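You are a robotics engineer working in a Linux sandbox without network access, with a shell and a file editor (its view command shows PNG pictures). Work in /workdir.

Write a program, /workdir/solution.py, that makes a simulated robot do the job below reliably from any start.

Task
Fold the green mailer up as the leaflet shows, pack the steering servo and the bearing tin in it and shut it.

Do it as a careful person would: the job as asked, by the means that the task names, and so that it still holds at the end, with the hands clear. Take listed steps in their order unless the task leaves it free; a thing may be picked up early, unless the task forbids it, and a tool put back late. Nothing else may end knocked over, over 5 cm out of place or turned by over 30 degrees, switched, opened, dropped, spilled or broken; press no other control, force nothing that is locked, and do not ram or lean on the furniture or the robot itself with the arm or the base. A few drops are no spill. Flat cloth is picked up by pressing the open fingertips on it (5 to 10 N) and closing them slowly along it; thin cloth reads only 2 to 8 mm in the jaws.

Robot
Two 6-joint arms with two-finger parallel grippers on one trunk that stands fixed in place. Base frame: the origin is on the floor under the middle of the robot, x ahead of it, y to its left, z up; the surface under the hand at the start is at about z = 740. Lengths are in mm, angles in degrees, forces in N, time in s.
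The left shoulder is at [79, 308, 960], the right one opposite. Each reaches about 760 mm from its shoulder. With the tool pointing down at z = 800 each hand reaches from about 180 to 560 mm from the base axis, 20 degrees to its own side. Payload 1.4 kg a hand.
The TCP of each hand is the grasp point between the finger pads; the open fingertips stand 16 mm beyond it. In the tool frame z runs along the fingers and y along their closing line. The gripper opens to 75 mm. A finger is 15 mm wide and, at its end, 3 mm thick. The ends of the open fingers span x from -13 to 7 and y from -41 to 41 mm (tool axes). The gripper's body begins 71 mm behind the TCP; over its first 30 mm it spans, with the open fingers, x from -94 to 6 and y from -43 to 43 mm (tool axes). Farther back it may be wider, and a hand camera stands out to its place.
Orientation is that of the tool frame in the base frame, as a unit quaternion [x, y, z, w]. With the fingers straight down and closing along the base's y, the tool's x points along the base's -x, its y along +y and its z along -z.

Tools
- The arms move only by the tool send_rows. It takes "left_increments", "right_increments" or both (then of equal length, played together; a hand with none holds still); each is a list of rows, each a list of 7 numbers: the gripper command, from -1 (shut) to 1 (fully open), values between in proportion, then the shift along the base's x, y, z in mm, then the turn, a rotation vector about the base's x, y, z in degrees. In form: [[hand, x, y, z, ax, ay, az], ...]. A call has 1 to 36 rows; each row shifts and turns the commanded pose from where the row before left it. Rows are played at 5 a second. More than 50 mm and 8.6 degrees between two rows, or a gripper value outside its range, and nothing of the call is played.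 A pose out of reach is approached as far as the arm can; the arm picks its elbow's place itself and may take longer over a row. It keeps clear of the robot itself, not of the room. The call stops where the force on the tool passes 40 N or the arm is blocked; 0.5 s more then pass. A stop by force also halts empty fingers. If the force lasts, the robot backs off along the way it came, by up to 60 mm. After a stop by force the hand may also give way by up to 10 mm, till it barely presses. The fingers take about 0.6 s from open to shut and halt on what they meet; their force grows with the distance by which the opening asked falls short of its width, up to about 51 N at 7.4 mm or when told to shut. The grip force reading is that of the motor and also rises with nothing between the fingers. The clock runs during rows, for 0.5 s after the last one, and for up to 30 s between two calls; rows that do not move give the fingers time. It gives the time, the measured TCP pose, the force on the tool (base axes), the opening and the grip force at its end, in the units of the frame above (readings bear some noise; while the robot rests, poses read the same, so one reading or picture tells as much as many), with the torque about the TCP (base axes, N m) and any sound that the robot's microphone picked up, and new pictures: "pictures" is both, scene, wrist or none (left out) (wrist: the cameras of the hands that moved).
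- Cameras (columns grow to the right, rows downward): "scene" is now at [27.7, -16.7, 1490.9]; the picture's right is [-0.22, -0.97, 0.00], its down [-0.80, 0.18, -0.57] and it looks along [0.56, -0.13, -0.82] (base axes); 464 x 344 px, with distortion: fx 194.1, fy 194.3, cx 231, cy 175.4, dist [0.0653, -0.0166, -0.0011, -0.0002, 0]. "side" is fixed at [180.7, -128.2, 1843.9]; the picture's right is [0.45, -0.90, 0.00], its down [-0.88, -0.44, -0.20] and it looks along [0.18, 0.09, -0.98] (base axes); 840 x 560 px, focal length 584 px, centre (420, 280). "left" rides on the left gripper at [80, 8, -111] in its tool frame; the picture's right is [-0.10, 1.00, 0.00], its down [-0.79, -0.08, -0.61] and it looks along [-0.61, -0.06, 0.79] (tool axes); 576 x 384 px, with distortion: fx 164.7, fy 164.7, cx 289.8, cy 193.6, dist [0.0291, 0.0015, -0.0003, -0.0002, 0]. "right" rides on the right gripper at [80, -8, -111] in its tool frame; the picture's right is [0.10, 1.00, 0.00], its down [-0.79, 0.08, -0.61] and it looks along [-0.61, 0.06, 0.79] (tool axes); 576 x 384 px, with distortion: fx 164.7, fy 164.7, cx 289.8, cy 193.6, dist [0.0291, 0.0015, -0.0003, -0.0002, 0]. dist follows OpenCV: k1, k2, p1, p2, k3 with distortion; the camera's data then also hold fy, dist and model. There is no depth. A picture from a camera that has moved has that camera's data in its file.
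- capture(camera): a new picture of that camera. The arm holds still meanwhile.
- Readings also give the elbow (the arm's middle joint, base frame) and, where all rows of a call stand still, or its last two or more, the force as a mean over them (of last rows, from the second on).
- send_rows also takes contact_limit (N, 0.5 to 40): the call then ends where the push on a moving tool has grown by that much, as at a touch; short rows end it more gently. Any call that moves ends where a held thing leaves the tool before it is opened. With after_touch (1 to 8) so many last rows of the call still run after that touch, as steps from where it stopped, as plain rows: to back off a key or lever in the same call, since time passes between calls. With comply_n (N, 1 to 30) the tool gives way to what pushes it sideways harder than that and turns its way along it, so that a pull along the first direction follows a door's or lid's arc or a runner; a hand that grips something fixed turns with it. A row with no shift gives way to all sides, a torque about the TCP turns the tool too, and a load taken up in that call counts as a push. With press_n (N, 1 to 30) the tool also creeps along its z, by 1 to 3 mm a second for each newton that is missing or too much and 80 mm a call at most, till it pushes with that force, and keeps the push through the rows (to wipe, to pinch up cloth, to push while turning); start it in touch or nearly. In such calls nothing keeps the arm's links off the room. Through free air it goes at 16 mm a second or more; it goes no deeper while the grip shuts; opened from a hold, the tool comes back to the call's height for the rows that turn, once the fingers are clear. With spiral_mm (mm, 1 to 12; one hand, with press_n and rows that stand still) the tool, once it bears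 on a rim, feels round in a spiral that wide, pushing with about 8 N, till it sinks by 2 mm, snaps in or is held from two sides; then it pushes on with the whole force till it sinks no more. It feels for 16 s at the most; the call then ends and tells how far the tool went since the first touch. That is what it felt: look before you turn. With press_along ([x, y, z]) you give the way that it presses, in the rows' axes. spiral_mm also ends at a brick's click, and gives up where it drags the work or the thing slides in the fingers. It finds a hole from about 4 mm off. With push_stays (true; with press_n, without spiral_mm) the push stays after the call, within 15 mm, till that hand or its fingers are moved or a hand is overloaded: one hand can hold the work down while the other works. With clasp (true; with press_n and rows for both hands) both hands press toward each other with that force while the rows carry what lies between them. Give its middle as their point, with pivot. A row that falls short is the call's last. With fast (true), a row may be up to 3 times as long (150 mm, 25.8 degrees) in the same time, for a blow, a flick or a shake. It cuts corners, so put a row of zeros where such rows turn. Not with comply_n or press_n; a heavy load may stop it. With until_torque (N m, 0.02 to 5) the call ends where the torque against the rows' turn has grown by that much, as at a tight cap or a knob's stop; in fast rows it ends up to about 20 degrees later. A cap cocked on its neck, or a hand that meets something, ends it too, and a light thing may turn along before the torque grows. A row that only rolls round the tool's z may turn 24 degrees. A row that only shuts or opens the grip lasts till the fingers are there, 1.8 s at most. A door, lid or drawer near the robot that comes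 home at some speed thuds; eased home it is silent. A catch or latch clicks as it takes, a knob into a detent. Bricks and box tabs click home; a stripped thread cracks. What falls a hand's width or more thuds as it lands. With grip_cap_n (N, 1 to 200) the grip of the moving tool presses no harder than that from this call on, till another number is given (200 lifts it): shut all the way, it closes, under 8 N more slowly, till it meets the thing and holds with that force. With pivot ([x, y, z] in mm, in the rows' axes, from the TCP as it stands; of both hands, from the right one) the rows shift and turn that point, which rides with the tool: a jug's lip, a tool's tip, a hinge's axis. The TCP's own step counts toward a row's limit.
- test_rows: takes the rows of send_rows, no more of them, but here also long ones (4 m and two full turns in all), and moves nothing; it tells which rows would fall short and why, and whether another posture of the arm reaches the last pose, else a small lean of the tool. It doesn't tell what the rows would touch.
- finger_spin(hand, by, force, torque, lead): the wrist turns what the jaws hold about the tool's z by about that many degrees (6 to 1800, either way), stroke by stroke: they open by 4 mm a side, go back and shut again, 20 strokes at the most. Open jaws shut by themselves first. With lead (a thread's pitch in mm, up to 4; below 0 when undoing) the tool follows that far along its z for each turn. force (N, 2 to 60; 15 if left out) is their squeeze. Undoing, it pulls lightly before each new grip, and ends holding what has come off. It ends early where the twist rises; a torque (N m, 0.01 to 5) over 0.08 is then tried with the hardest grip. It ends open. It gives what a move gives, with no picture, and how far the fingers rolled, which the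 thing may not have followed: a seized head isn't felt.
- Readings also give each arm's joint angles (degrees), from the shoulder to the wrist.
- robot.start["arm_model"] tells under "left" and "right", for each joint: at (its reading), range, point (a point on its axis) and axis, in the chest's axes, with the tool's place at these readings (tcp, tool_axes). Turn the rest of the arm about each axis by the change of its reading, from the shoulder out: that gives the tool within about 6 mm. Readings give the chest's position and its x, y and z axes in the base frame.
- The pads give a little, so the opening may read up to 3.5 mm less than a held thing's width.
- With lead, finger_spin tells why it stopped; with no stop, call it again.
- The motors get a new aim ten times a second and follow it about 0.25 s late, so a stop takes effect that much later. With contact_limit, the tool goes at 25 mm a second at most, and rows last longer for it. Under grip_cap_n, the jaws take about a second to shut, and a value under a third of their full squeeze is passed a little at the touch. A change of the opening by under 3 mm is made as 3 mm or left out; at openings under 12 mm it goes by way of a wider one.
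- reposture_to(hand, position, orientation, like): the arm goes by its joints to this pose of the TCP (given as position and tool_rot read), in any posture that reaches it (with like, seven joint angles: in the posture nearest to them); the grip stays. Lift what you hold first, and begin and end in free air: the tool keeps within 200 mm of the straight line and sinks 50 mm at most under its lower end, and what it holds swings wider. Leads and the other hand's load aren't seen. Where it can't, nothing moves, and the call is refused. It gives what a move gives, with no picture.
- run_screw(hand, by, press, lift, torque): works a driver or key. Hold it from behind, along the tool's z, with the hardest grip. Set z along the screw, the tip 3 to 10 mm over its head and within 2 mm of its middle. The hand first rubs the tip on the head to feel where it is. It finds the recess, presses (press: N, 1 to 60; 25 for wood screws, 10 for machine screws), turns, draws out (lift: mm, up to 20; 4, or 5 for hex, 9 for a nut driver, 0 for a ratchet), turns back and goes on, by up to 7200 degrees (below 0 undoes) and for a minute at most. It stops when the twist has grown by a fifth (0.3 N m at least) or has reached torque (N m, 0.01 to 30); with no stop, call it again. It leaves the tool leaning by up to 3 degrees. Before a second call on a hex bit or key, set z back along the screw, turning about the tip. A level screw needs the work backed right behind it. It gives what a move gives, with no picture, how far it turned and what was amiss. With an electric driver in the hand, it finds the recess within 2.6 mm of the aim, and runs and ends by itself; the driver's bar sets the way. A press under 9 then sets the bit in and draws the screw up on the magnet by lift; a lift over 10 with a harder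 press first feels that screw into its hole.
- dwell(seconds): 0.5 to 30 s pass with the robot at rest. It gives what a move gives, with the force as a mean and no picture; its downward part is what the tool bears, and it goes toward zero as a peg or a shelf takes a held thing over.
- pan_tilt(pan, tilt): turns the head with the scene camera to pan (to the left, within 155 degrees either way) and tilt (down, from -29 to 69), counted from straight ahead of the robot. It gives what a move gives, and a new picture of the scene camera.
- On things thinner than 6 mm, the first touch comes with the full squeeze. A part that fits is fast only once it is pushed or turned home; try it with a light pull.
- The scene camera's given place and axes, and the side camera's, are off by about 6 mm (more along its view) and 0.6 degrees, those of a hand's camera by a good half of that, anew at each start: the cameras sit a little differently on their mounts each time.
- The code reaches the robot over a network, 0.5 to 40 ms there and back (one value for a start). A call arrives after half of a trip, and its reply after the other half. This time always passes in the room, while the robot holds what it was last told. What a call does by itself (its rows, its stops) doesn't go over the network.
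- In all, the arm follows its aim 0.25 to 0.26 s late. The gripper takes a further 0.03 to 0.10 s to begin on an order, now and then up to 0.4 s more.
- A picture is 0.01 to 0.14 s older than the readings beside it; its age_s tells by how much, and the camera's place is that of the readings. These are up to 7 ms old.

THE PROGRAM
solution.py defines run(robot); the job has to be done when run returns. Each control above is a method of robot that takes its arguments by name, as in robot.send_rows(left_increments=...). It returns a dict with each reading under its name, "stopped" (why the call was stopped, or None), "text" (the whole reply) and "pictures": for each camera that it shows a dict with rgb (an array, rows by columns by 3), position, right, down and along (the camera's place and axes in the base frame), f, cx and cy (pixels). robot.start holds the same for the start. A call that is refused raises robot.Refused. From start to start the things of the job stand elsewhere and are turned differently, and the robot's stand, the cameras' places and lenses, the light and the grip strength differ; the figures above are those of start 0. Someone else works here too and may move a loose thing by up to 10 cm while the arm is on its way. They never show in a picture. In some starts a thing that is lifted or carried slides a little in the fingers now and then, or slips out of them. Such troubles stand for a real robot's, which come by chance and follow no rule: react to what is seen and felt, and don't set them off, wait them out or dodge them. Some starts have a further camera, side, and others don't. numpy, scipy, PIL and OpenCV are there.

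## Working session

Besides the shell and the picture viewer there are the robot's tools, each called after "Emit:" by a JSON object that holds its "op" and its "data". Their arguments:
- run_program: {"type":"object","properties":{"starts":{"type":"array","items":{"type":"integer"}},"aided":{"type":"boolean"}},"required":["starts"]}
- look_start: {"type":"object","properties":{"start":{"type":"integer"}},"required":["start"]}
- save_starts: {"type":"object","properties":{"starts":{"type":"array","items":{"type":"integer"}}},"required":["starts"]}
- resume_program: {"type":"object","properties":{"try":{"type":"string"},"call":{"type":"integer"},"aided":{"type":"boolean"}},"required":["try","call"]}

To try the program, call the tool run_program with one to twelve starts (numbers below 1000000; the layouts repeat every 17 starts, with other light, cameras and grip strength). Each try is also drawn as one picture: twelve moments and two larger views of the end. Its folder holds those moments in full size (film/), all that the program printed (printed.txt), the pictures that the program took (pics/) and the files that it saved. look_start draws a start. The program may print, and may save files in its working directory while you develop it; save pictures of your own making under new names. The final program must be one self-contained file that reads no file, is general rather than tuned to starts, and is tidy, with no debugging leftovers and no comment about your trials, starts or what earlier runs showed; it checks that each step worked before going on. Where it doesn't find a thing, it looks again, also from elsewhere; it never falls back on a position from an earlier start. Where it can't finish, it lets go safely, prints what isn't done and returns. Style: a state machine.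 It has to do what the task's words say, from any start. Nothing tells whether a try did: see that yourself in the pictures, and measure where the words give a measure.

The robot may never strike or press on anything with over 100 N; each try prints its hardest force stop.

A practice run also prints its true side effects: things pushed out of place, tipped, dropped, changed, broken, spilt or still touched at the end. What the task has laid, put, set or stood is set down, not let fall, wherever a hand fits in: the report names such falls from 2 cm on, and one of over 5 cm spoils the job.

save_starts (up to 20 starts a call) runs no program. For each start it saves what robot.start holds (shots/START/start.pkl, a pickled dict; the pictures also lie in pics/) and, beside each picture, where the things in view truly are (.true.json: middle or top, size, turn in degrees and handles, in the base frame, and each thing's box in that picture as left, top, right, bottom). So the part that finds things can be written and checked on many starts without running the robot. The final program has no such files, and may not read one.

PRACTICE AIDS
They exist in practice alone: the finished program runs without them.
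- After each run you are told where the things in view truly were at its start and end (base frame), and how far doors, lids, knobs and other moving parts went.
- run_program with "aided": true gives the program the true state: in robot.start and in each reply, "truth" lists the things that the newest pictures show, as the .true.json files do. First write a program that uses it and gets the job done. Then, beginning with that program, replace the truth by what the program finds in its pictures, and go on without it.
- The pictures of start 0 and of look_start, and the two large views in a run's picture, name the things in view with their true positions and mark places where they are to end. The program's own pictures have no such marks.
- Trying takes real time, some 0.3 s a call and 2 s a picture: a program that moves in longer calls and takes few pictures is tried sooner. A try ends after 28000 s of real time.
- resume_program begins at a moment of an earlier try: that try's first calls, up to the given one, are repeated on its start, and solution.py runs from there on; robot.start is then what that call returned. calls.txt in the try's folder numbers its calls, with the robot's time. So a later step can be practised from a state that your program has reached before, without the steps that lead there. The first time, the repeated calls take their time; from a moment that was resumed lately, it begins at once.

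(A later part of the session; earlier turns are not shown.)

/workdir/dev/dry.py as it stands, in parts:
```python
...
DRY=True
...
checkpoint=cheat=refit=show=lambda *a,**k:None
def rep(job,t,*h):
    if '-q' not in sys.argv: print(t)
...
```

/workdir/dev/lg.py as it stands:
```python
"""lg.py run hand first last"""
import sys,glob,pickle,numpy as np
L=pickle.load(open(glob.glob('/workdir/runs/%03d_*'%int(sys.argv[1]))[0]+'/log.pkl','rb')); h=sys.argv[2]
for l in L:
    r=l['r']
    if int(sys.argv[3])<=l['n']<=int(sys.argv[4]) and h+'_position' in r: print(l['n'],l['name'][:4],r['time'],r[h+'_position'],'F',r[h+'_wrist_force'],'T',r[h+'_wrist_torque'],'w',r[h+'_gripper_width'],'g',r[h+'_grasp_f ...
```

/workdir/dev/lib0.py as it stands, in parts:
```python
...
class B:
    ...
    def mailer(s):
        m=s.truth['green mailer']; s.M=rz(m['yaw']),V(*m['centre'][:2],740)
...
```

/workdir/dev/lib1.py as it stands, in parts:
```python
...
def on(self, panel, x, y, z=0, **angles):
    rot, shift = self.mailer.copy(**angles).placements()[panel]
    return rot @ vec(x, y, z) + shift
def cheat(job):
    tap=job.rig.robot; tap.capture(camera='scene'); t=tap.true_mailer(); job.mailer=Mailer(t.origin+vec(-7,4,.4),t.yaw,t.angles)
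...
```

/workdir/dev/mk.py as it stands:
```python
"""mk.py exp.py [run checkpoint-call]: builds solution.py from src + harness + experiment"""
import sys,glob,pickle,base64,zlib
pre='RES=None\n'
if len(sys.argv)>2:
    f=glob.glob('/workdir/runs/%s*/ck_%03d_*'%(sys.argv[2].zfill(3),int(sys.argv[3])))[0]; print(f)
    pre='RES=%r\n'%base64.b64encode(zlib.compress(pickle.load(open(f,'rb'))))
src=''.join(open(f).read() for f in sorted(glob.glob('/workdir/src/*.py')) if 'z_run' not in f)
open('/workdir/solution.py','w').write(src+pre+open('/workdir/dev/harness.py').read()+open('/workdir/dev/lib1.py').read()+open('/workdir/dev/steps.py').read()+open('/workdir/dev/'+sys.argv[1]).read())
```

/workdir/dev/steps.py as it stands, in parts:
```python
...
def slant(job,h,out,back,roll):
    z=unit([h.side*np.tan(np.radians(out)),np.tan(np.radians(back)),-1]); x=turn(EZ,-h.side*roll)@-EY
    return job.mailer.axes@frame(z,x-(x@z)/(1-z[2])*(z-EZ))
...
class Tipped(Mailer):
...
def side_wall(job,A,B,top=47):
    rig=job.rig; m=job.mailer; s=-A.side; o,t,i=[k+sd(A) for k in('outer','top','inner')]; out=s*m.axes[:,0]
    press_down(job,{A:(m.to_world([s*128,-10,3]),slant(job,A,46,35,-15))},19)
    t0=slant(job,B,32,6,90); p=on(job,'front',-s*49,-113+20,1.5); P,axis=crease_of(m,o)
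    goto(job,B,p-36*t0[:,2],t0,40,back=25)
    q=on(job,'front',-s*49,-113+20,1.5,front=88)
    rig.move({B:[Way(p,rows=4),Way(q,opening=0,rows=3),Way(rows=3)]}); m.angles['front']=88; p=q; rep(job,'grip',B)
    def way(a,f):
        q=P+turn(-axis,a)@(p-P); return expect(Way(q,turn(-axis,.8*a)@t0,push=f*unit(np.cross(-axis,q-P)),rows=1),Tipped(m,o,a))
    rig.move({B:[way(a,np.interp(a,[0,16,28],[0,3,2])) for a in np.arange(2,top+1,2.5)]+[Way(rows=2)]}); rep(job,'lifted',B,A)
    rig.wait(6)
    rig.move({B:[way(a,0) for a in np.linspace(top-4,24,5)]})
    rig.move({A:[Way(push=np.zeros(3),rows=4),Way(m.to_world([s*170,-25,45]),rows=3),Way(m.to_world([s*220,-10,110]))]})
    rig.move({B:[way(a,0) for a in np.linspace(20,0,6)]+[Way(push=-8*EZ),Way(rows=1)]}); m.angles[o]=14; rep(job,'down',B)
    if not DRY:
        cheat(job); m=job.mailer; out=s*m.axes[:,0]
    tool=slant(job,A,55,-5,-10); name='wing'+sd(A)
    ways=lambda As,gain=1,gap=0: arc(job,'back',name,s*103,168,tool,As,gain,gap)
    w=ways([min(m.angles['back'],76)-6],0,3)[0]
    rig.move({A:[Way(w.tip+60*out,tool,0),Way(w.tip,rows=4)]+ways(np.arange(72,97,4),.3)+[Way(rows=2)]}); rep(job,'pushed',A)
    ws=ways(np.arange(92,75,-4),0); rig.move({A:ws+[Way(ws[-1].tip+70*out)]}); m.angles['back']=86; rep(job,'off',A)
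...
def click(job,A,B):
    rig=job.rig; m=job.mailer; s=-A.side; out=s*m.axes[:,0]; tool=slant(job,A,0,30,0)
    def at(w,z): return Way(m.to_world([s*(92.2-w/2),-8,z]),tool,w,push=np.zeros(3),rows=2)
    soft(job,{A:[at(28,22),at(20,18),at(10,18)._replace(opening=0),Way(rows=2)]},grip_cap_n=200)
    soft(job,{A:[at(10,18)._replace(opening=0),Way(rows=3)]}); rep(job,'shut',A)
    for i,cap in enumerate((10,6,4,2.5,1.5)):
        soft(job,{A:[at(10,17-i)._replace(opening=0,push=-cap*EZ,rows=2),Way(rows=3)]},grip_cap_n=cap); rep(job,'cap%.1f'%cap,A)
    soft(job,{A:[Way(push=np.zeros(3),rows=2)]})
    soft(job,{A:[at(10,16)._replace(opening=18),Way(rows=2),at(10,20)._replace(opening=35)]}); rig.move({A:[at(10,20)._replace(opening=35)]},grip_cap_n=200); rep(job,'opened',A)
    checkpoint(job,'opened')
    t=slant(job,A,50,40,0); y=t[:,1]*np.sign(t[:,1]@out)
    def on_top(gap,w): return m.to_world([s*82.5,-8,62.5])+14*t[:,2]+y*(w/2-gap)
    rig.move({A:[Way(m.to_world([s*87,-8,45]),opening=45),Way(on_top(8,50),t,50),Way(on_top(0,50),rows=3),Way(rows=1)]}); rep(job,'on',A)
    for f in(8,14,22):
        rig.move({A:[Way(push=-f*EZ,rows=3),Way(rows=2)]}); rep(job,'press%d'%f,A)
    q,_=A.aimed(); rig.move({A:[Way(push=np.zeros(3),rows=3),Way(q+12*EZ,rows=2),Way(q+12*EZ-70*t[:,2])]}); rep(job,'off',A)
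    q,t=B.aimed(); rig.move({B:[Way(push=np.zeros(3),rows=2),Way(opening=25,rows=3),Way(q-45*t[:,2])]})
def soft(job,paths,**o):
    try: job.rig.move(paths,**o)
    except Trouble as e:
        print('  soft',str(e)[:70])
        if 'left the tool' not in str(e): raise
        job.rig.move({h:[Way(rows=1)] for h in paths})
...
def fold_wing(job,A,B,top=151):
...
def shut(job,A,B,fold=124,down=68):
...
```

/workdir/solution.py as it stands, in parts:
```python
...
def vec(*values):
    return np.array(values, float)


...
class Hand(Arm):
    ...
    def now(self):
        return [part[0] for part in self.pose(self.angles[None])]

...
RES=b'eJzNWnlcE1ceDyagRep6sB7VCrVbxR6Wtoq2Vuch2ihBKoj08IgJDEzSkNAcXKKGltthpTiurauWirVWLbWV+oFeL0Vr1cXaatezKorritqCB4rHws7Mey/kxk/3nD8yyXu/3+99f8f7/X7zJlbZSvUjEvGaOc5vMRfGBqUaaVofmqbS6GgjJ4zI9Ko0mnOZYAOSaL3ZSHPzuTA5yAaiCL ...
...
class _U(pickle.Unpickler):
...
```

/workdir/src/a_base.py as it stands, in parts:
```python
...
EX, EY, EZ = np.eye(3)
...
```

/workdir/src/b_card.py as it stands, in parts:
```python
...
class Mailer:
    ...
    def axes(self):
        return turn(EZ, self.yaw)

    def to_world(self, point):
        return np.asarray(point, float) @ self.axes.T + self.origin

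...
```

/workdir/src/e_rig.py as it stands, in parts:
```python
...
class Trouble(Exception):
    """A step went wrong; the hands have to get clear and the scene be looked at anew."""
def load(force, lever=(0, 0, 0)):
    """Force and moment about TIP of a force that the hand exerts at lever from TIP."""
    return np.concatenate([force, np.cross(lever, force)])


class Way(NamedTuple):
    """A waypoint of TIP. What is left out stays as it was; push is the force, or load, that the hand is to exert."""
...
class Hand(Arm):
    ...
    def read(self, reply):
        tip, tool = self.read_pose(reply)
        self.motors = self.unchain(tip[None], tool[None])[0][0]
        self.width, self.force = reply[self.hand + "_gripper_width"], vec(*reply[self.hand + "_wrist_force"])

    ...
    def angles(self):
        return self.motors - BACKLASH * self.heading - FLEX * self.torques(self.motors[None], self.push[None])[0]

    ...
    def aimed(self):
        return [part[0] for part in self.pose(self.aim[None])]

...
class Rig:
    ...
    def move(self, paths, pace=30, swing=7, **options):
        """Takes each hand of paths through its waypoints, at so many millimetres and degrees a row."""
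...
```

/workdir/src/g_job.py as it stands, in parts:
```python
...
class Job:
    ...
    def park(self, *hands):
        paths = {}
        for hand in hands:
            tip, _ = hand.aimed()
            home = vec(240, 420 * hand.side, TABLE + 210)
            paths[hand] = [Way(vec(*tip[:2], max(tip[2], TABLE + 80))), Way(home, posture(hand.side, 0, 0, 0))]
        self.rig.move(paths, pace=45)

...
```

Emit:
{"op": "resume_program", "data": {"try": "040_start15", "call": 309, "aided": true}}

```text
start 15: the program ran to its end; ended at 609 s after 31 calls; force stops 0; side effects: none; picture: runs/042_start15/film.png
truly, at the start (base frame, mm): green mailer middle [364.0, -44.0, 741.0], turned -73.0 degrees; steering servo middle [481.0, 223.0, 750.0], turned -75.0 degrees; green mailer inside top [367.0, -43.0, 743.0], turned -73.0 degrees; bearing tin middle [467.0, -410.0, 748.0], turned -74.0 degrees; green mailer left outer wall middle [328.0, 71.0, 741.0], turned to -0.0 degrees (shut 90.0, open 0.0); green mailer left wall top middle [318.0, 102.0, 741.0], turned to 0.0 degrees (shut 90.0, open 0.0); green mailer left inner wall middle [308.0, 133.0, 741.0], turned to 0.0 degrees (shut 90.0, open 0.0); green mailer left back ear middle [409.0, 86.0, 741.0], turned to 0.0 degrees (shut 90.0, open 0.0); green mailer left front ear middle [252.0, 37.0, 741.0], turned to -0.0 degrees (shut 90.0, open 0.0); green mailer back wall middle [443.0, -19.0, 741.0], turned to -0.0 degrees (shut 90.0, open 0.0); green mailer front wall middle [284.0, -69.0, 741.0], turned to 0.0 degrees (shut 90.0, open 0.0); green mailer left lid wing middle [492.0, 102.0, 741.0], turned to 0.0 degrees (shut 90.0, open 0.0); green mailer lid middle [521.0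, 5.0, 741.0], turned to -0.0 degrees (shut 90.0, open 0.0); green mailer right outer wall middle [400.0, -159.0, 741.0], turned to -0.0 degrees (shut 90.0, open 0.0); green mailer right back ear middle [475.0, -126.0, 741.0], turned to 0.0 degrees (shut 90.0, open 0.0); green mailer right front ear middle [318.0, -175.0, 741.0], turned to -0.0 degrees (shut 90.0, open 0.0)
truly, at the end (base frame, mm): green mailer middle [403.0, -5.0, 741.0], turned -89.0 degrees; steering servo middle [432.0, 280.0, 750.0], turned -169.0 degrees; green mailer inside top [407.0, -5.0, 743.0], turned -89.0 degrees; bearing tin middle [467.0, -410.0, 748.0], turned -74.0 degrees; green mailer left inner wall middle [401.0, 180.0, 742.0], turned to -0.3 degrees (shut 90.0, open 0.0); green mailer left wall top middle [401.0, 148.0, 742.0], turned to -0.2 degrees (shut 90.0, open 0.0); green mailer left lid wing middle [456.0, 96.0, 853.0], turned to 1.1 degrees (shut 90.0, open 0.0); green mailer right lid wing middle [458.0, -106.0, 853.0], turned to 1.4 degrees (shut 90.0, open 0.0); green mailer left front ear middle [370.0, 84.0, 771.0], turned to 85.7 degrees (shut 90.0, open 0.0); green mailer left outer wall middle [401.0, 115.0, 742.0], turned to 0.6 degrees (shut 90.0, open 0.0); green mailer right wall top middle [404.0, -93.0, 801.0], turned to 79.8 degrees (shut 90.0, open 0.0); green mailer right outer wall middle [404.0, -96.0, 771.0], turned to 89.6 degrees (shut 90.0, open 0.0); green mailer right inner wall middle [404.0, -89.0, 773.0], turned to 99.4 degrees (shut 90.0, open 0.0); green mailer left back ear middle [433.0, 85.0, 771.0], turned to 84.2 degrees (shut 90.0, open 0.0); green mailer right back ear middle [435.0, -92.0, 771.0], turned to 89.5 degrees (shut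 90.0, open 0.0)
truly, parts that move: green mailer left outer wall turns from 90 (shut) to 0 (open) degrees: -0 at the start, -0 to 0.9 on the way, 0.6 at the end; green mailer left wall top turns from 90 (shut) to 0 (open) degrees: 0 at the start, -0.2 to 0 on the way, -0.2 at the end; green mailer left inner wall turns from 90 (shut) to 0 (open) degrees: 0 at the start, -0.3 to 0 on the way, -0.3 at the end; green mailer left back ear turns from 90 (shut) to 0 (open) degrees: 0 at the start, 0 to 84.2 on the way, 84.2 at the end; green mailer left front ear turns from 90 (shut) to 0 (open) degrees: -0 at the start, -0 to 85.8 on the way, 85.7 at the end; green mailer back wall turns from 90 (shut) to 0 (open) degrees: -0 at the start, -0 to 87.8 on the way, 87.8 at the end; green mailer front wall turns from 90 (shut) to 0 (open) degrees: 0 at the start, 0 to 87.5 on the way, 87.5 at the end; green mailer left lid wing turns from 90 (shut) to 0 (open) degrees: 0 at the start, 0 to 1.1 on the way, 1.1 at the end
312 shut  R(87,-3,26) e(-0,6,8) r(1,-0,1) F(-2,2,4) w8 | Lbackear=84 Lfrontear=86 back=84 front=85 lid=4 Router=90 Rbackear=90 Rfrontear=90 Rinner=110 Rtop=70 M(405,-2,741) -88 t0
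314 cap10.0  R(83,-3,24) e(-4,6,8) r(1,1,1) F(-2,-0,13) w9 | Rinner=106 Rtop=75 M(405,-2,741) -88 t0
316 cap6.0  R(84,-3,23) e(-3,6,7) r(1,1,1) F(-0,-2,11) w9 | Rinner=100 Rtop=80 M(405,-2,741) -88 t0
   sound 317 heard click, click
318 cap4.0  R(85,-3,22) e(-2,5,7) r(1,1,1) F(1,-2,9) w9 | back=87 M(405,-2,741) -88 t0
320 cap2.5  R(85,-3,22) e(-2,5,8) r(1,0,1) F(0,-2,9) w9 |  M(405,-2,741) -88 t0
322 cap1.5  R(86,-3,19) e(-1,5,7) r(1,0,1) F(2,-2,8) w9 |  M(405,-2,741) -88 t0
326 opened  R(90,-10,18) e(3,-1,-2) r(-1,-1,1) F(1,0,-3) w35 |  M(405,-2,743) -88 t1
328 on  R(91,4,39) e(0,0,1) r(0,0,0) F(-1,-0,3) w48 | front=87 M(405,-2,743) -88 t1
330 press8  R(88,2,37) e(-3,-1,0) r(0,1,1) F(-2,1,8) w49 |  M(404,-3,743) -88 t1
332 press14  R(87,-1,36) e(-4,-4,-1) r(-0,1,1) F(-4,3,10) w49 |  M(404,-3,743) -89 t1
334 press22  R(83,-12,31) e(-8,-15,-5) r(-3,2,2) F(-7,5,16) w50 |  M(404,-5,743) -89 t2
336 off  R(138,-22,93) e(-0,9,5) r(2,0,-0) F(-2,2,-2) w48 |  M(404,-5,743) -89 t2
340 end  |  M(403,-5,741) -89 t0
```

```bash
cd /workdir && ls runs/042_start15/*.pkl
python3 - <<'E'
s=open('/workdir/dev/steps.py').read()
a=s.index("    for i,cap in enumerate((10,6,4,2.5,1.5)):")
b=s.index("def soft(")
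s=s[:a]+'''    for i,cap in enumerate((10,6,4,2.5,1.5)):
        soft(job,{A:[at(10,17-i)._replace(opening=0,push=-cap*EZ,rows=2),Way(rows=3)]},grip_cap_n=cap)
        if DRY or 'heard' in rig.robot.log[-1]['r']: break
    else: raise Trouble('no click')
    rep(job,'cap%.1f'%cap,A)
    soft(job,{A:[at(10,22)._replace(opening=0)]})
    soft(job,{A:[at(10,24)._replace(opening=35),Way(rows=2)]}); q,t=A.aimed()
    rig.move({A:[Way(q+62*EZ-15*m.axes[:,1]),Way(q+110*out+80*EZ-15*m.axes[:,1],slant(job,A,15,15,0))]},grip_cap_n=200); rep(job,'off',A)
    q,t=B.aimed(); rig.move({B:[Way(push=np.zeros(3),rows=2),Way(opening=25,rows=3),Way(q-45*t[:,2])]})
'''+s[b:]
open('/workdir/dev/steps.py','w').write(s)
E
cat > dev/x22.py <<'E'
def experiment(job):
    L,R=job.left,job.right
    side_wall(job,L,R); click(job,L,R); job.park(L,R); cheat(job); checkpoint(job,'rollL')
    fold_wing(job,R,L); job.park(L,R); cheat(job); checkpoint(job,'wingR')
    assert DRY or job.mailer.angles['wingR']>60
    fold_wing(job,L,R); job.park(L,R); cheat(job); checkpoint(job,'wingL')
    shut(job,R,L); job.park(L,R); cheat(job); checkpoint(job,'shut')
E
python3 dev/mk.py x22.py 42 339 && python3 dev/dry.py -q | grep -v -e shut -e fold_wing | cut -c1-150
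```

```text
runs/042_start15/ck_326_opened.pkl
runs/042_start15/ck_339_rollR.pkl
runs/042_start15/log.pkl
/workdir/runs/042_start15/ck_339_rollR.pkl
   side_wall:980 n10 R.front 1@6
   side_wall:983 n21 L.lid 7@18; L.wingL 7@9; R.front 1@6; R.topR 3@18; R.innerR 2@18; R.front_earR 7@18
   side_wall:985 n5 L.wingL 7@4; R.front 1@4; R.topR 4@0; R.innerR 3@0; R.front_earR 8@0
   side_wall:987 n9 R.front 1@1; R.topR 7@0; R.innerR 6@0
   side_wall:993 n18 L.wingL 0@11; R.front 1@0
   side_wall:994 n8 L.wingL 0@2; R.front 1@0
   side_wall:1004 n10 R.front 1@0
   side_wall:1004 n6 L.innerL 6@4; R.front 1@0
   side_wall>soft:1024 n24 R.front 1@0
   side_wall>soft:1024 n17 R.front 1@0
   side_wall>soft:1024 n11 R.front 1@0
   side_wall>soft:1024 n10 L.outerL 7@7; L.front_earL 7@7; R.front 1@0
   click>soft:1024 n8 L.outerL 0@4; L.topL 0@5; L.innerL 0@3; L.front_earL 0@4; R.front 1@0
   click>soft:1024 n5 L.outerL 1@1; L.topL 0@0; L.innerL 0@0; L.front_earL 0@1; R.front 1@0
   click>soft:1024 n5 L.outerL 1@1; L.topL 0@0; L.innerL 0@0; L.front_earL 0@0; R.front 1@0
   click>soft:1024 n2 L.outerL 1@1; L.topL 0@0; L.innerL 0@0; L.front_earL 0@1; R.front 1@0
   click>soft:1024 n4 L.outerL 4@0; L.topL 5@0; L.innerL 0@0; L.front_earL 4@0; R.front 1@0
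   click:1021 n7 R.front 1@0
   click:1022 n7 R.front 1@0
```

Emit:
{"op": "resume_program", "data": {"try": "042_start15", "call": 339, "aided": true}}

```text
start 15: the program ran to its end; ended at 644 s after 19 calls; force stops 1, the hardest at 40 N; side effects: px mailer front is still touched; px mailer left inner is still touched; picture: runs/043_start15/film.png
truly, at the start (base frame, mm): green mailer middle [364.0, -44.0, 741.0], turned -73.0 degrees; steering servo middle [481.0, 223.0, 750.0], turned -75.0 degrees; green mailer inside top [367.0, -43.0, 743.0], turned -73.0 degrees; bearing tin middle [467.0, -410.0, 748.0], turned -74.0 degrees; green mailer left outer wall middle [328.0, 71.0, 741.0], turned to -0.0 degrees (shut 90.0, open 0.0); green mailer left wall top middle [318.0, 102.0, 741.0], turned to 0.0 degrees (shut 90.0, open 0.0); green mailer left inner wall middle [308.0, 133.0, 741.0], turned to 0.0 degrees (shut 90.0, open 0.0); green mailer left back ear middle [409.0, 86.0, 741.0], turned to 0.0 degrees (shut 90.0, open 0.0); green mailer left front ear middle [252.0, 37.0, 741.0], turned to -0.0 degrees (shut 90.0, open 0.0); green mailer back wall middle [443.0, -19.0, 741.0], turned to -0.0 degrees (shut 90.0, open 0.0); green mailer front wall middle [284.0, -69.0, 741.0], turned to 0.0 degrees (shut 90.0, open 0.0); green mailer left lid wing middle [492.0, 102.0, 741.0], turned to 0.0 degrees (shut 90.0, open 0.0); green mailer lid middle [521.0, 5.0, 741.0], turned to -0.0 degrees (shut 90.0, open 0.0); green mailer right outer wall middle [400.0, -159.0, 741.0], turned to -0.0 degrees (shut 90.0, open 0.0); green mailer right back ear middle [475.0, -126.0, 741.0], turned to 0.0 degrees (shut 90.0, open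 0.0); green mailer right front ear middle [318.0, -175.0, 741.0], turned to -0.0 degrees (shut 90.0, open 0.0)
truly, at the end (base frame, mm): green mailer middle [408.0, 35.0, 778.0], turned -87.0 degrees; steering servo middle [432.0, 280.0, 750.0], turned -169.0 degrees; green mailer inside top [412.0, 35.0, 779.0], turned -87.0 degrees; bearing tin middle [467.0, -410.0, 748.0], turned -74.0 degrees; green mailer left inner wall middle [398.0, 203.0, 855.0], turned to 1.9 degrees (shut 90.0, open 0.0); green mailer right front ear middle [380.0, -58.0, 771.0], turned to 89.5 degrees (shut 90.0, open 0.0); green mailer left wall top middle [400.0, 175.0, 839.0], turned to 2.2 degrees (shut 90.0, open 0.0); green mailer right wall top middle [411.0, -68.0, 801.0], turned to 79.7 degrees (shut 90.0, open 0.0); green mailer front wall middle [352.0, 22.0, 802.0], turned to 86.9 degrees (shut 90.0, open 0.0); green mailer right inner wall middle [412.0, -54.0, 776.0], turned to 99.4 degrees (shut 90.0, open 0.0); green mailer right outer wall middle [412.0, -60.0, 772.0], turned to 89.6 degrees (shut 90.0, open 0.0); green mailer left outer wall middle [401.0, 146.0, 824.0], turned to 4.5 degrees (shut 90.0, open 0.0); green mailer right back ear middle [443.0, -56.0, 774.0], turned to 89.5 degrees (shut 90.0, open 0.0); green mailer left front ear middle [370.0, 106.0, 836.0], turned to 85.3 degrees (shut 90.0, open 0.0); green mailer left back ear middle [433.0, 109.0, 839.0], turned to 83.8 degrees (shut 90.0, open 0.0); green mailer back wall middle [462.0, 26.0, 808.0], turned to 88.2 degrees (shut 90.0, open 0.0)
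truly, parts that move: green mailer left outer wall turns from 90 (shut) to 0 (open) degrees: -0 at the start, -12.4 to 40.6 on the way, 4.5 at the end; green mailer left wall top turns from 90 (shut) to 0 (open) degrees: 0 at the start, -0.2 to 2.2 on the way, 2.2 at the end; green mailer left inner wall turns from 90 (shut) to 0 (open) degrees: 0 at the start, -0.3 to 1.9 on the way, 1.9 at the end; green mailer left back ear turns from 90 (shut) to 0 (open) degrees: 0 at the start, 0 to 84.2 on the way, 83.8 at the end; green mailer left front ear turns from 90 (shut) to 0 (open) degrees: -0 at the start, -0 to 85.8 on the way, 85.3 at the end; green mailer back wall turns from 90 (shut) to 0 (open) degrees: -0 at the start, -0 to 88.2 on the way, 88.2 at the end; green mailer front wall turns from 90 (shut) to 0 (open) degrees: 0 at the start, 0 to 88.9 on the way, 86.9 at the end; green mailer left lid wing turns from 90 (shut) to 0 (open) degrees: 0 at the start, 0 to 1.1 on the way, 1.1 at the end
348 grip  R(50,-56,41) e(0,-1,1) r(-0,-0,0) F(4,-3,3) w3 | Lbackear=84 Lfrontear=86 back=88 front=87 lid=4 Router=90 Rbackear=90 Rfrontear=90 Rinner=99 Rtop=80 M(403,-5,742) -89 t0
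351 lifted  R(-11,-55,125) e(12,0,-5) r(-1,-3,0) F(10,-2,-6) w3 L(-126,-6,5) e(2,4,2) r(1,-1,-1) F(-4,-1,19) w0 | Louter=40 M(402,16,800) -90 t40
356 down  R(-12,-53,71) e(-61,2,31) r(3,13,8) F(-12,-1,6) w3 | Louter=-12 M(401,80,807) -79 t28
Traceback (most recent call last):
  File "solution.py", line 734, in run
    experiment(job)
    ~~~~~~~~~~^^^^^
  File "solution.py", line 1078, in experiment
    side_wall(job,L,R); click(job,L,R); job.park(L,R); cheat(job); checkpoint(job,'rollL')
    ~~~~~~~~~^^^^^^^^^
  File "solution.py", line 993, in side_wall
    rig.move({A:[Way(w.tip+60*out,tool,0),Way(w.tip,rows=4)]+ways(np.arange(72,97,4),.3)+[Way(rows=2)]}); rep(job,'pushed',A)
    ~~~~~~~~^^^^^^^^^^^^^^^^^^^^^^^^^^^^^^^^^^^^^^^^^^^^^^^^^^^^^^^^^^^^^^^^^^^^^^^^^^^^^^^^^^^^^^^^^^^^
  File "solution.py", line 568, in move
    self.take(self.robot.send_rows(**parts, **options))
    ~~~~~~~~~^^^^^^^^^^^^^^^^^^^^^^^^^^^^^^^^^^^^^^^^^^
  File "solution.py", line 555, in take
    raise Trouble(reply["stopped"] or short[0])
<run_path>.Trouble: stopped in row 5 (right hand): the force on the tool passed its limit at 40 N (the readings are from after the stop); the commanded pose is now the measured one
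```

```bash
cd /workdir && python3 dev/lg.py 43 left 349 357; python3 dev/lg.py 43 right 349 357; ls runs/043_start15/film; python3 dev/sheet.py 43 left,right,scene 350-357 0 0 576 384 0.75 3
```

```text
349 send 629.9 [383.4, 131.8, 748.2] F [-1.3, 4.2, 18.9] T [-0.09, -0.06, 0.0] w 0.0 g 41.4 {} 
352 dwel 636.5 [383.4, 131.8, 748.2] F [-1.8, 3.1, 19.2] T [-0.09, -0.08, 0.01] w 0.0 g 40.9 {} 
353 send 638.1 [383.4, 131.6, 748.2] F [-2.2, 4.1, 18.3] T [-0.18, -0.08, -0.01] w 0.0 g 41.0 {} 
354 send 640.6 [385.8, 217.9, 859.5] F [1.2, -6.0, -5.2] T [0.08, -0.19, 0.13] w 0.0 g 40.6 {} 
355 send 643.0 [368.1, 204.1, 866.9] F [0.5, -10.7, -6.0] T [0.01, -0.2, -0.04] w 0.0 g 41.2 {} 
349 send 629.9 [332.7, 36.5, 883.9] F [-2.3, -10.1, -6.0] T [-0.4, 0.09, 0.03] w 2.6 g 57.4 {} 
352 dwel 636.5 [332.5, 36.9, 884.1] F [-2.7, -8.7, -4.6] T [-0.38, 0.09, 0.02] w 2.6 g 57.5 {} 
353 send 638.1 [339.1, -10.1, 856.5] F [2.7, 3.8, -2.3] T [-0.17, 0.04, -0.03] w 2.6 g 56.5 {} 
354 send 640.6 [346.3, 38.2, 882.9] F [-0.5, 5.0, 0.8] T [0.51, 0.14, 0.26] w 2.9 g 57.0 {} 
355 send 643.0 [340.7, 11.4, 837.9] F [-1.0, 12.3, 5.8] T [0.33, 0.21, 0.06] w 2.6 g 57.1 {} 
00_577s.png
01_577s.png
02_609s.png
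03_609s.png
04_609s.png
05_609s.png
06_643s.png
07_643s.png
08_643s.png
09_643s.png
10_644s.png
11_644s.png
```

View /workdir/runs/043_start15/film.png

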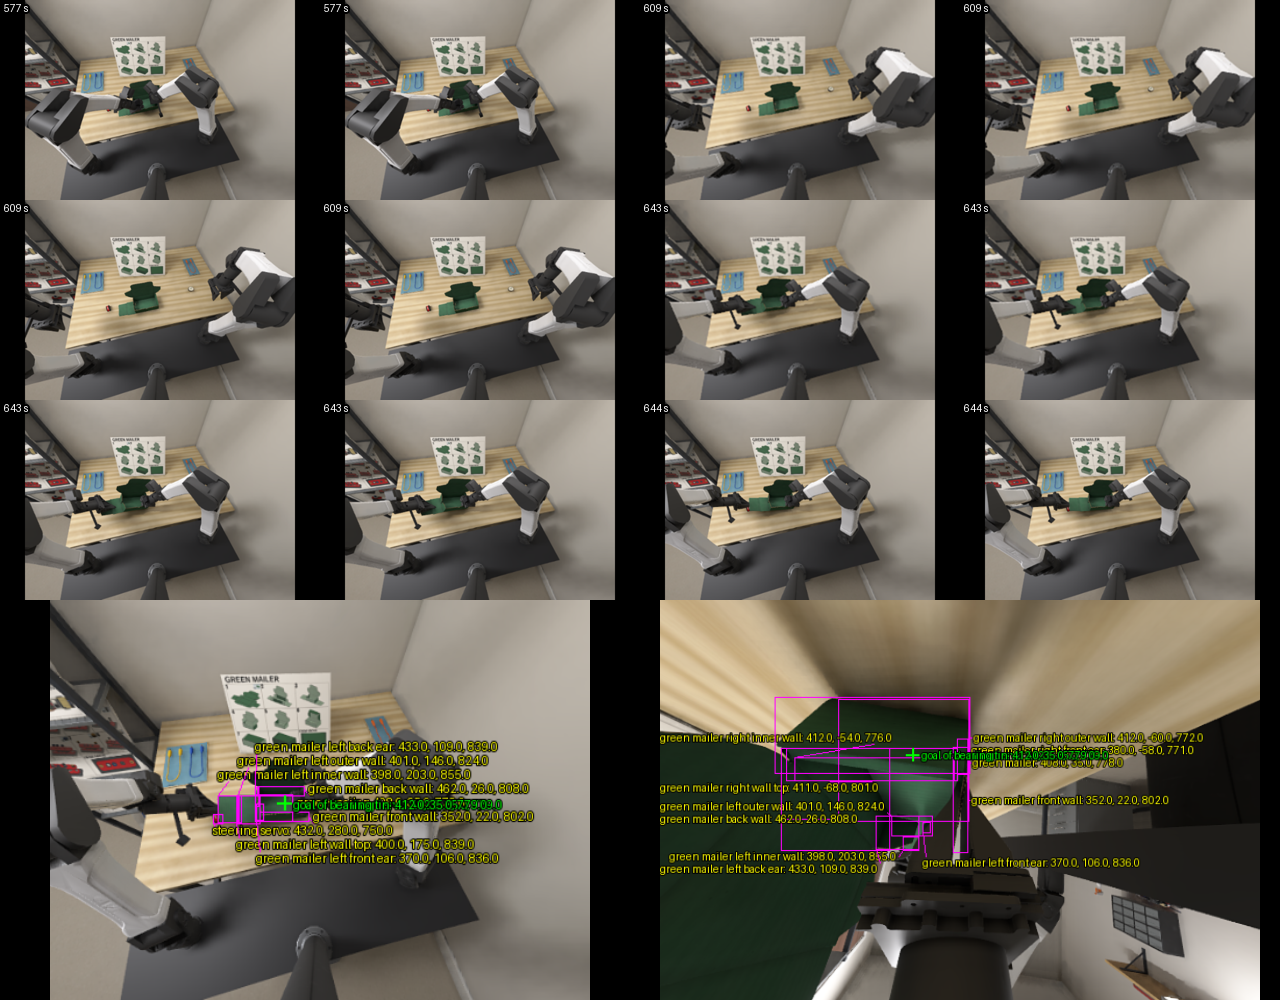

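```bash
cd /workdir && python3 dev/sheet.py 43 left,right,scene 350-357 0 0 576 384 1 2
```

```text
(no output)
```

View /workdir/tmp/a.png

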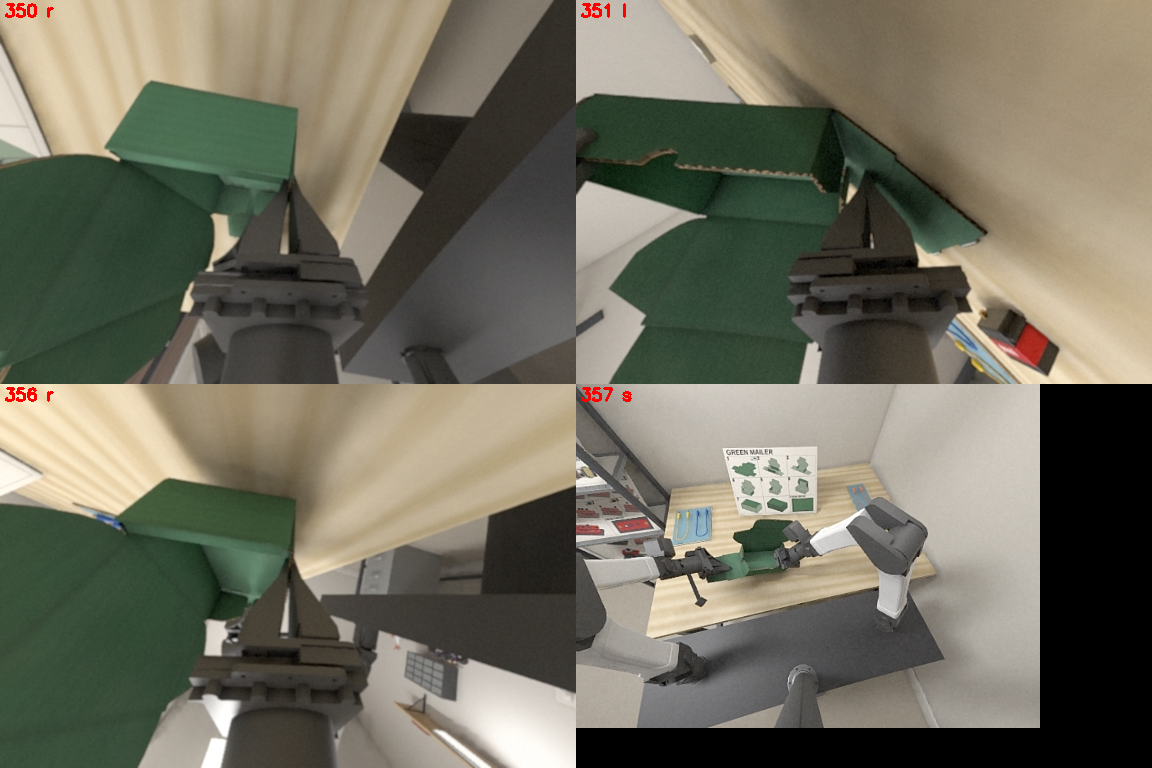

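```bash
cd /workdir
python3 - <<'E'
s=open('/workdir/dev/steps.py').read()
s=s.replace("rig.move({A:[Way(push=np.zeros(3),rows=4),Way(m.to_world([s*170,-25,45]),rows=3),Way(m.to_world([s*220,-10,110]))]})","rig.move({A:[Way(push=np.zeros(3),rows=4),Way(m.to_world([s*130,-14,28]),rows=3),Way(rows=1),Way(m.to_world([s*165,-30,60]),rows=3),Way(m.to_world([s*220,-10,110]))]})")
s=s.replace("t0=slant(job,B,32,6,90); p=on(job,'front',-s*49,-113+20,1.5)","t0=slant(job,B,30,6,90); p=on(job,'front',-s*47,-113+20,1.5)").replace("q=on(job,'front',-s*49,-113+20,1.5,front=88)","q=on(job,'front',-s*47,-113+20,1.5,front=88)")
open('/workdir/dev/steps.py','w').write(s)
E
python3 dev/mk.py x22.py 42 339 && python3 dev/dry.py -q | grep -e pair -e TROU -e 'side_wall:98' | cut -c1-150
```

```text
/workdir/runs/042_start15/ck_339_rollR.pkl
   side_wall:980 n10 R.front 2@6
   side_wall:983 n21 L.lid 7@18; L.wingL 7@9; R.front 1@10; R.topR 6@18; R.innerR 5@18
   side_wall:985 n5 L.wingL 7@4; R.front 1@3; R.topR 7@0; R.innerR 6@0
   side_wall:987 n9 R.front 1@0
   side_wall>soft:1024 n10 L.outerL 7@7; L.front_earL 7@7; R.front 2@0; pair 42@6
   click>soft:1024 n8 L.outerL 0@4; L.topL 0@5; L.innerL 0@3; L.front_earL 0@4; R.front 2@0; pair 42@1
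   click:1021 n7 R.front 2@0; pair 44@1
```

Emit:
{"op": "resume_program", "data": {"try": "042_start15", "call": 339, "aided": true}}

```text
start 15: the program ran to its end; ended at 681 s after 41 calls; force stops 0; side effects: px mailer front is still touched; px mailer left inner is still touched; picture: runs/044_start15/film.png
truly, at the start (base frame, mm): green mailer middle [364.0, -44.0, 741.0], turned -73.0 degrees; steering servo middle [481.0, 223.0, 750.0], turned -75.0 degrees; green mailer inside top [367.0, -43.0, 743.0], turned -73.0 degrees; bearing tin middle [467.0, -410.0, 748.0], turned -74.0 degrees; green mailer left outer wall middle [328.0, 71.0, 741.0], turned to -0.0 degrees (shut 90.0, open 0.0); green mailer left wall top middle [318.0, 102.0, 741.0], turned to 0.0 degrees (shut 90.0, open 0.0); green mailer left inner wall middle [308.0, 133.0, 741.0], turned to 0.0 degrees (shut 90.0, open 0.0); green mailer left back ear middle [409.0, 86.0, 741.0], turned to 0.0 degrees (shut 90.0, open 0.0); green mailer left front ear middle [252.0, 37.0, 741.0], turned to -0.0 degrees (shut 90.0, open 0.0); green mailer back wall middle [443.0, -19.0, 741.0], turned to -0.0 degrees (shut 90.0, open 0.0); green mailer front wall middle [284.0, -69.0, 741.0], turned to 0.0 degrees (shut 90.0, open 0.0); green mailer left lid wing middle [492.0, 102.0, 741.0], turned to 0.0 degrees (shut 90.0, open 0.0); green mailer lid middle [521.0, 5.0, 741.0], turned to -0.0 degrees (shut 90.0, open 0.0); green mailer right outer wall middle [400.0, -159.0, 741.0], turned to -0.0 degrees (shut 90.0, open 0.0); green mailer right back ear middle [475.0, -126.0, 741.0], turned to 0.0 degrees (shut 90.0, open 0.0); green mailer right front ear middle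 [318.0, -175.0, 741.0], turned to -0.0 degrees (shut 90.0, open 0.0)
truly, at the end (base frame, mm): green mailer middle [414.0, 22.0, 773.0], turned -87.0 degrees; steering servo middle [432.0, 280.0, 750.0], turned -169.0 degrees; green mailer inside top [417.0, 22.0, 775.0], turned -87.0 degrees; bearing tin middle [467.0, -410.0, 748.0], turned -74.0 degrees; green mailer front wall middle [356.0, 12.0, 796.0], turned to 87.8 degrees (shut 90.0, open 0.0); green mailer right wall top middle [413.0, -79.0, 804.0], turned to 79.7 degrees (shut 90.0, open 0.0); green mailer right inner wall middle [415.0, -67.0, 778.0], turned to 99.5 degrees (shut 90.0, open 0.0); green mailer right outer wall middle [416.0, -73.0, 775.0], turned to 89.6 degrees (shut 90.0, open 0.0); green mailer left front ear middle [375.0, 98.0, 824.0], turned to 86.1 degrees (shut 90.0, open 0.0); green mailer left outer wall middle [406.0, 118.0, 828.0], turned to 55.8 degrees (shut 90.0, open 0.0); green mailer left wall top middle [402.0, 127.0, 859.0], turned to 2.7 degrees (shut 90.0, open 0.0); green mailer back wall middle [466.0, 15.0, 807.0], turned to 88.3 degrees (shut 90.0, open 0.0); green mailer left back ear middle [437.0, 100.0, 830.0], turned to 85.7 degrees (shut 90.0, open 0.0); green mailer right lid wing middle [463.0, -106.0, 855.0], turned to 1.3 degrees (shut 90.0, open 0.0); green mailer lid middle [458.0, -9.0, 884.0], turned to 3.5 degrees (shut 90.0, open 0.0); green mailer left inner wall middle [399.0, 134.0, 891.0], turned to 2.3 degrees (shut 90.0, open 0.0)
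truly, parts that move: green mailer left outer wall turns from 90 (shut) to 0 (open) degrees: -0 at the start, -14.9 to 64 on the way, 55.8 at the end; green mailer left wall top turns from 90 (shut) to 0 (open) degrees: 0 at the start, -0.2 to 7.3 on the way, 2.7 at the end; green mailer left inner wall turns from 90 (shut) to 0 (open) degrees: 0 at the start, -0.4 to 6.4 on the way, 2.3 at the end; green mailer left back ear turns from 90 (shut) to 0 (open) degrees: 0 at the start, 0 to 86.7 on the way, 85.7 at the end; green mailer left front ear turns from 90 (shut) to 0 (open) degrees: -0 at the start, -0 to 86.2 on the way, 86.1 at the end; green mailer back wall turns from 90 (shut) to 0 (open) degrees: -0 at the start, -0 to 88.3 on the way, 88.3 at the end; green mailer front wall turns from 90 (shut) to 0 (open) degrees: 0 at the start, 0 to 89 on the way, 87.8 at the end; green mailer left lid wing turns from 90 (shut) to 0 (open) degrees: 0 at the start, 0 to 1.1 on the way, 1.1 at the end
348 grip  R(48,-56,41) e(0,-0,1) r(0,-0,1) F(4,-3,3) w3 | Lbackear=84 Lfrontear=86 back=88 front=86 lid=4 Router=90 Rbackear=90 Rfrontear=90 Rinner=99 Rtop=80 M(403,-5,742) -89 t0
351 lifted  R(-12,-55,124) e(13,0,-5) r(-1,-3,0) F(10,-2,-6) w3 L(-126,-6,5) e(2,4,2) r(1,-1,-0) F(-4,-1,19) w0 | Louter=40 M(402,16,800) -90 t40
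356 down  R(-14,-53,70) e(-61,3,30) r(3,13,8) F(-13,-1,5) w3 | Louter=-15 front=85 M(402,80,806) -79 t29
359 pushed  L(-104,45,113) e(-1,-2,-2) r(-1,0,-0) F(-1,4,-2) w0 | Louter=-3 front=87 M(409,35,778) -86 t22
361 off  L(-174,89,114) e(-1,4,3) r(1,-0,1) F(1,-5,1) w0 |  M(409,35,778) -86 t22
364 under  L(-189,-10,7) e(-1,-2,-1) r(0,0,-0) F(-2,2,-3) w0 |  M(409,34,778) -86 t22
366 a90  L(-118,-13,86) e(2,-5,0) r(-1,-0,-0) F(-2,3,-1) w65 | Louter=25 Ltop=7 Linner=6 M(411,31,777) -87 t21
368 a165  L(-82,-12,49) e(-6,-7,-8) r(-2,1,0) F(-3,-2,2) w72 | Louter=50 Ltop=2 Linner=2 M(413,29,777) -87 t21
370 a200  L(-88,-18,32) e(-14,-12,-12) r(-3,3,0) F(-6,-2,2) w61 | Louter=64 Ltop=1 Lbackear=87 M(413,28,776) -87 t20
372 a245  L(-89,-10,21) e(-9,-2,-1) r(-1,2,0) F(-3,-1,2) w35 | Louter=62 M(413,27,776) -87 t20
375 shut  L(-90,-10,17) e(-3,-2,-1) r(-0,1,0) F(2,1,-2) w0 | Louter=60 M(413,26,776) -87 t20
Traceback (most recent call last):
  File "solution.py", line 734, in run
    experiment(job)
    ~~~~~~~~~~^^^^^
  File "solution.py", line 1078, in experiment
    side_wall(job,L,R); click(job,L,R); job.park(L,R); cheat(job); checkpoint(job,'rollL')
                        ~~~~~^^^^^^^^^
  File "solution.py", line 1017, in click
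    else: raise Trouble('no click')
          ^^^^^^^^^^^^^^^^^^^^^^^^^
<run_path>.Trouble: no click
```

```bash
cd /workdir && python3 dev/lg.py 44 left 353 355; python3 - <<'E'
import cv2,pickle,numpy as np
L={e['n']:e['r'] for e in pickle.load(open('runs/043_start15/log.pkl','rb'))}
a=cv2.imread('runs/043_start15/film/06_643s.png'); print(a.shape)
h,w=a.shape[:2]
a=a[int(h*.35):int(h*.75),int(w*.15):int(w*.65)]; a=cv2.resize(a,(640,int(640*a.shape[0]/a.shape[1])),interpolation=cv2.INTER_CUBIC)
b=L[351]['pictures']['left']['rgb'][140:384,100:420,::-1]; b=cv2.resize(b,None,fx=2,fy=2,interpolation=cv2.INTER_CUBIC)
H=max(a.shape[0],b.shape[0]); p=lambda i:np.pad(i,((0,H-i.shape[0]),(0,0),(0,0)))
cv2.imwrite('tmp/a.png',(255*(np.hstack([p(a),p(b)])/255.)**.6).astype('uint8'))
E
```

```text
353 send 638.3 [383.5, 131.8, 748.2] F [-2.0, 3.8, 18.7] T [-0.17, -0.06, 0.03] w 0.0 g 41.0 {} 
354 send 641.7 [385.1, 218.1, 858.7] F [1.5, -6.0, -5.6] T [0.06, -0.19, 0.12] w 0.0 g 40.6 {} 
355 send 644.0 [368.9, 204.1, 867.3] F [1.1, -10.4, -5.5] T [0.02, -0.19, -0.04] w 0.0 g 41.2 {} 
(400, 640, 3)
```

View /workdir/tmp/a.png

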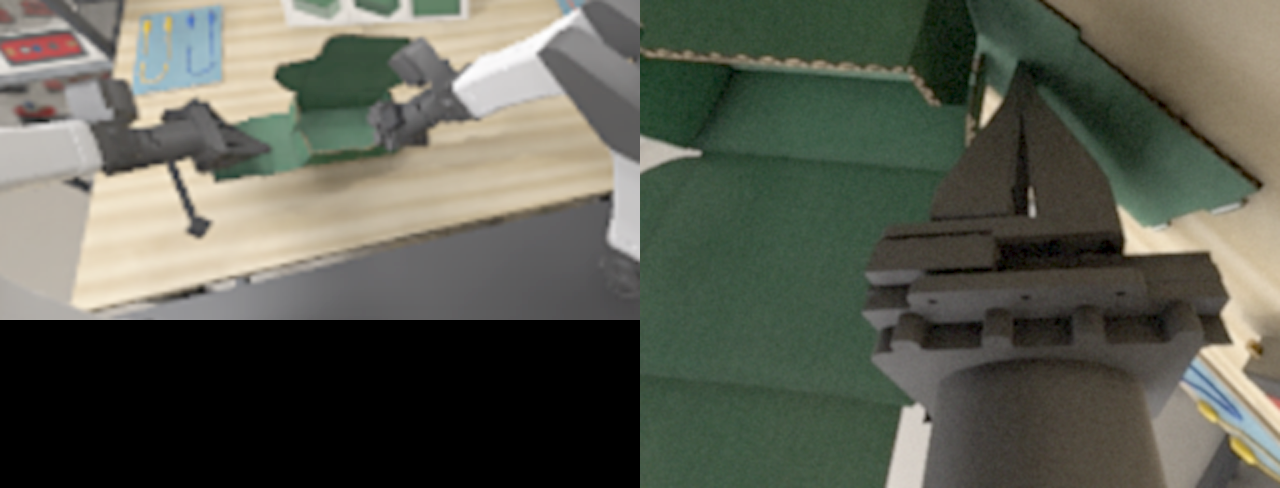

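```bash
cd /workdir && cat > tmp/q.py <<'E'
exec(open('/workdir/solution.py').read())
import io,sys,types
mod=types.ModuleType('sol'); sys.modules['sol']=mod
_,_,J=_U(io.BytesIO(zlib.decompress(base64.b64decode(RES)))).load()
L={e['n']:e['r'] for e in pickle.load(open('/workdir/runs/043_start15/log.pkl','rb'))}
h=J.left; h.push=np.zeros(6); h.heading=np.zeros(6)
for n,k in((349,351),(355,357)):
    h.read(L[n]); tip,tool=h.now(); print(n,'tip',tip-vec(-7,4,0),'z',tool[:,2]*100,'x',tool[:,0]*100)
    for t in L[k]['truth']:
        if 'left' in t['name'] or t['name']=='green mailer': print('   ',t['name'],t['centre'],t.get('now'),{a:b for a,b in t.items() if a in('yaw','tilt')})
print([k for k in L[355] if k not in L[353]], L[355]['text'][-300:])
E
python3 tmp/q.py
```

```text
349 tip [390.4 122.1 739.8] z [ 44.6 -64.5 -62.1] x [-89.3 -37.2 -25.4]
    green mailer [402.0, 16.0, 800.0] None {'yaw': -90.0, 'tilt': 40}
    green mailer left wall top [401.0, 148.0, 741.0] 0.7 {}
    green mailer left outer wall [402.0, 115.0, 741.0] 40.4 {}
    green mailer left front ear [369.0, 103.0, 765.0] 85.3 {}
    green mailer left inner wall [401.0, 180.0, 742.0] -0.0 {}
    green mailer left back ear [433.0, 103.0, 764.0] 83.9 {}
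    green mailer left lid wing [456.0, 166.0, 820.0] 1.1 {}
355 tip [373.7 193.6 859.2] z [ 38.2 -72.1 -57.8] x [-92.3 -32.8 -20. ]
    green mailer [401.0, 80.0, 807.0] None {'yaw': -79.0, 'tilt': 28}
    green mailer left wall top [376.0, 218.0, 866.0] 0.7 {}
    green mailer left outer wall [381.0, 187.0, 857.0] -12.4 {}
    green mailer left inner wall [371.0, 249.0, 875.0] -0.0 {}
    green mailer left front ear [354.0, 139.0, 872.0] 85.3 {}
    green mailer left back ear [417.0, 149.0, 877.0] 83.8 {}
[] e: 57.1
right_joint angles: [40.5, 18.4, 0.0, 130.2, -9.9, 59.9, -49.2]
right_elbow: [138.0, -233.0, 1211.0]
right joints allow a turn about the tool's z of: [180.0, -70.0]
chest position: [0.2, 0.1, 959.9]
chest axes: [[1.0, 0.0, 0.0], [0.0, 1.0, 0.0], [0.0, 0.0, 1.0]]
head pan, tilt: [-12.8, 62.3]
```

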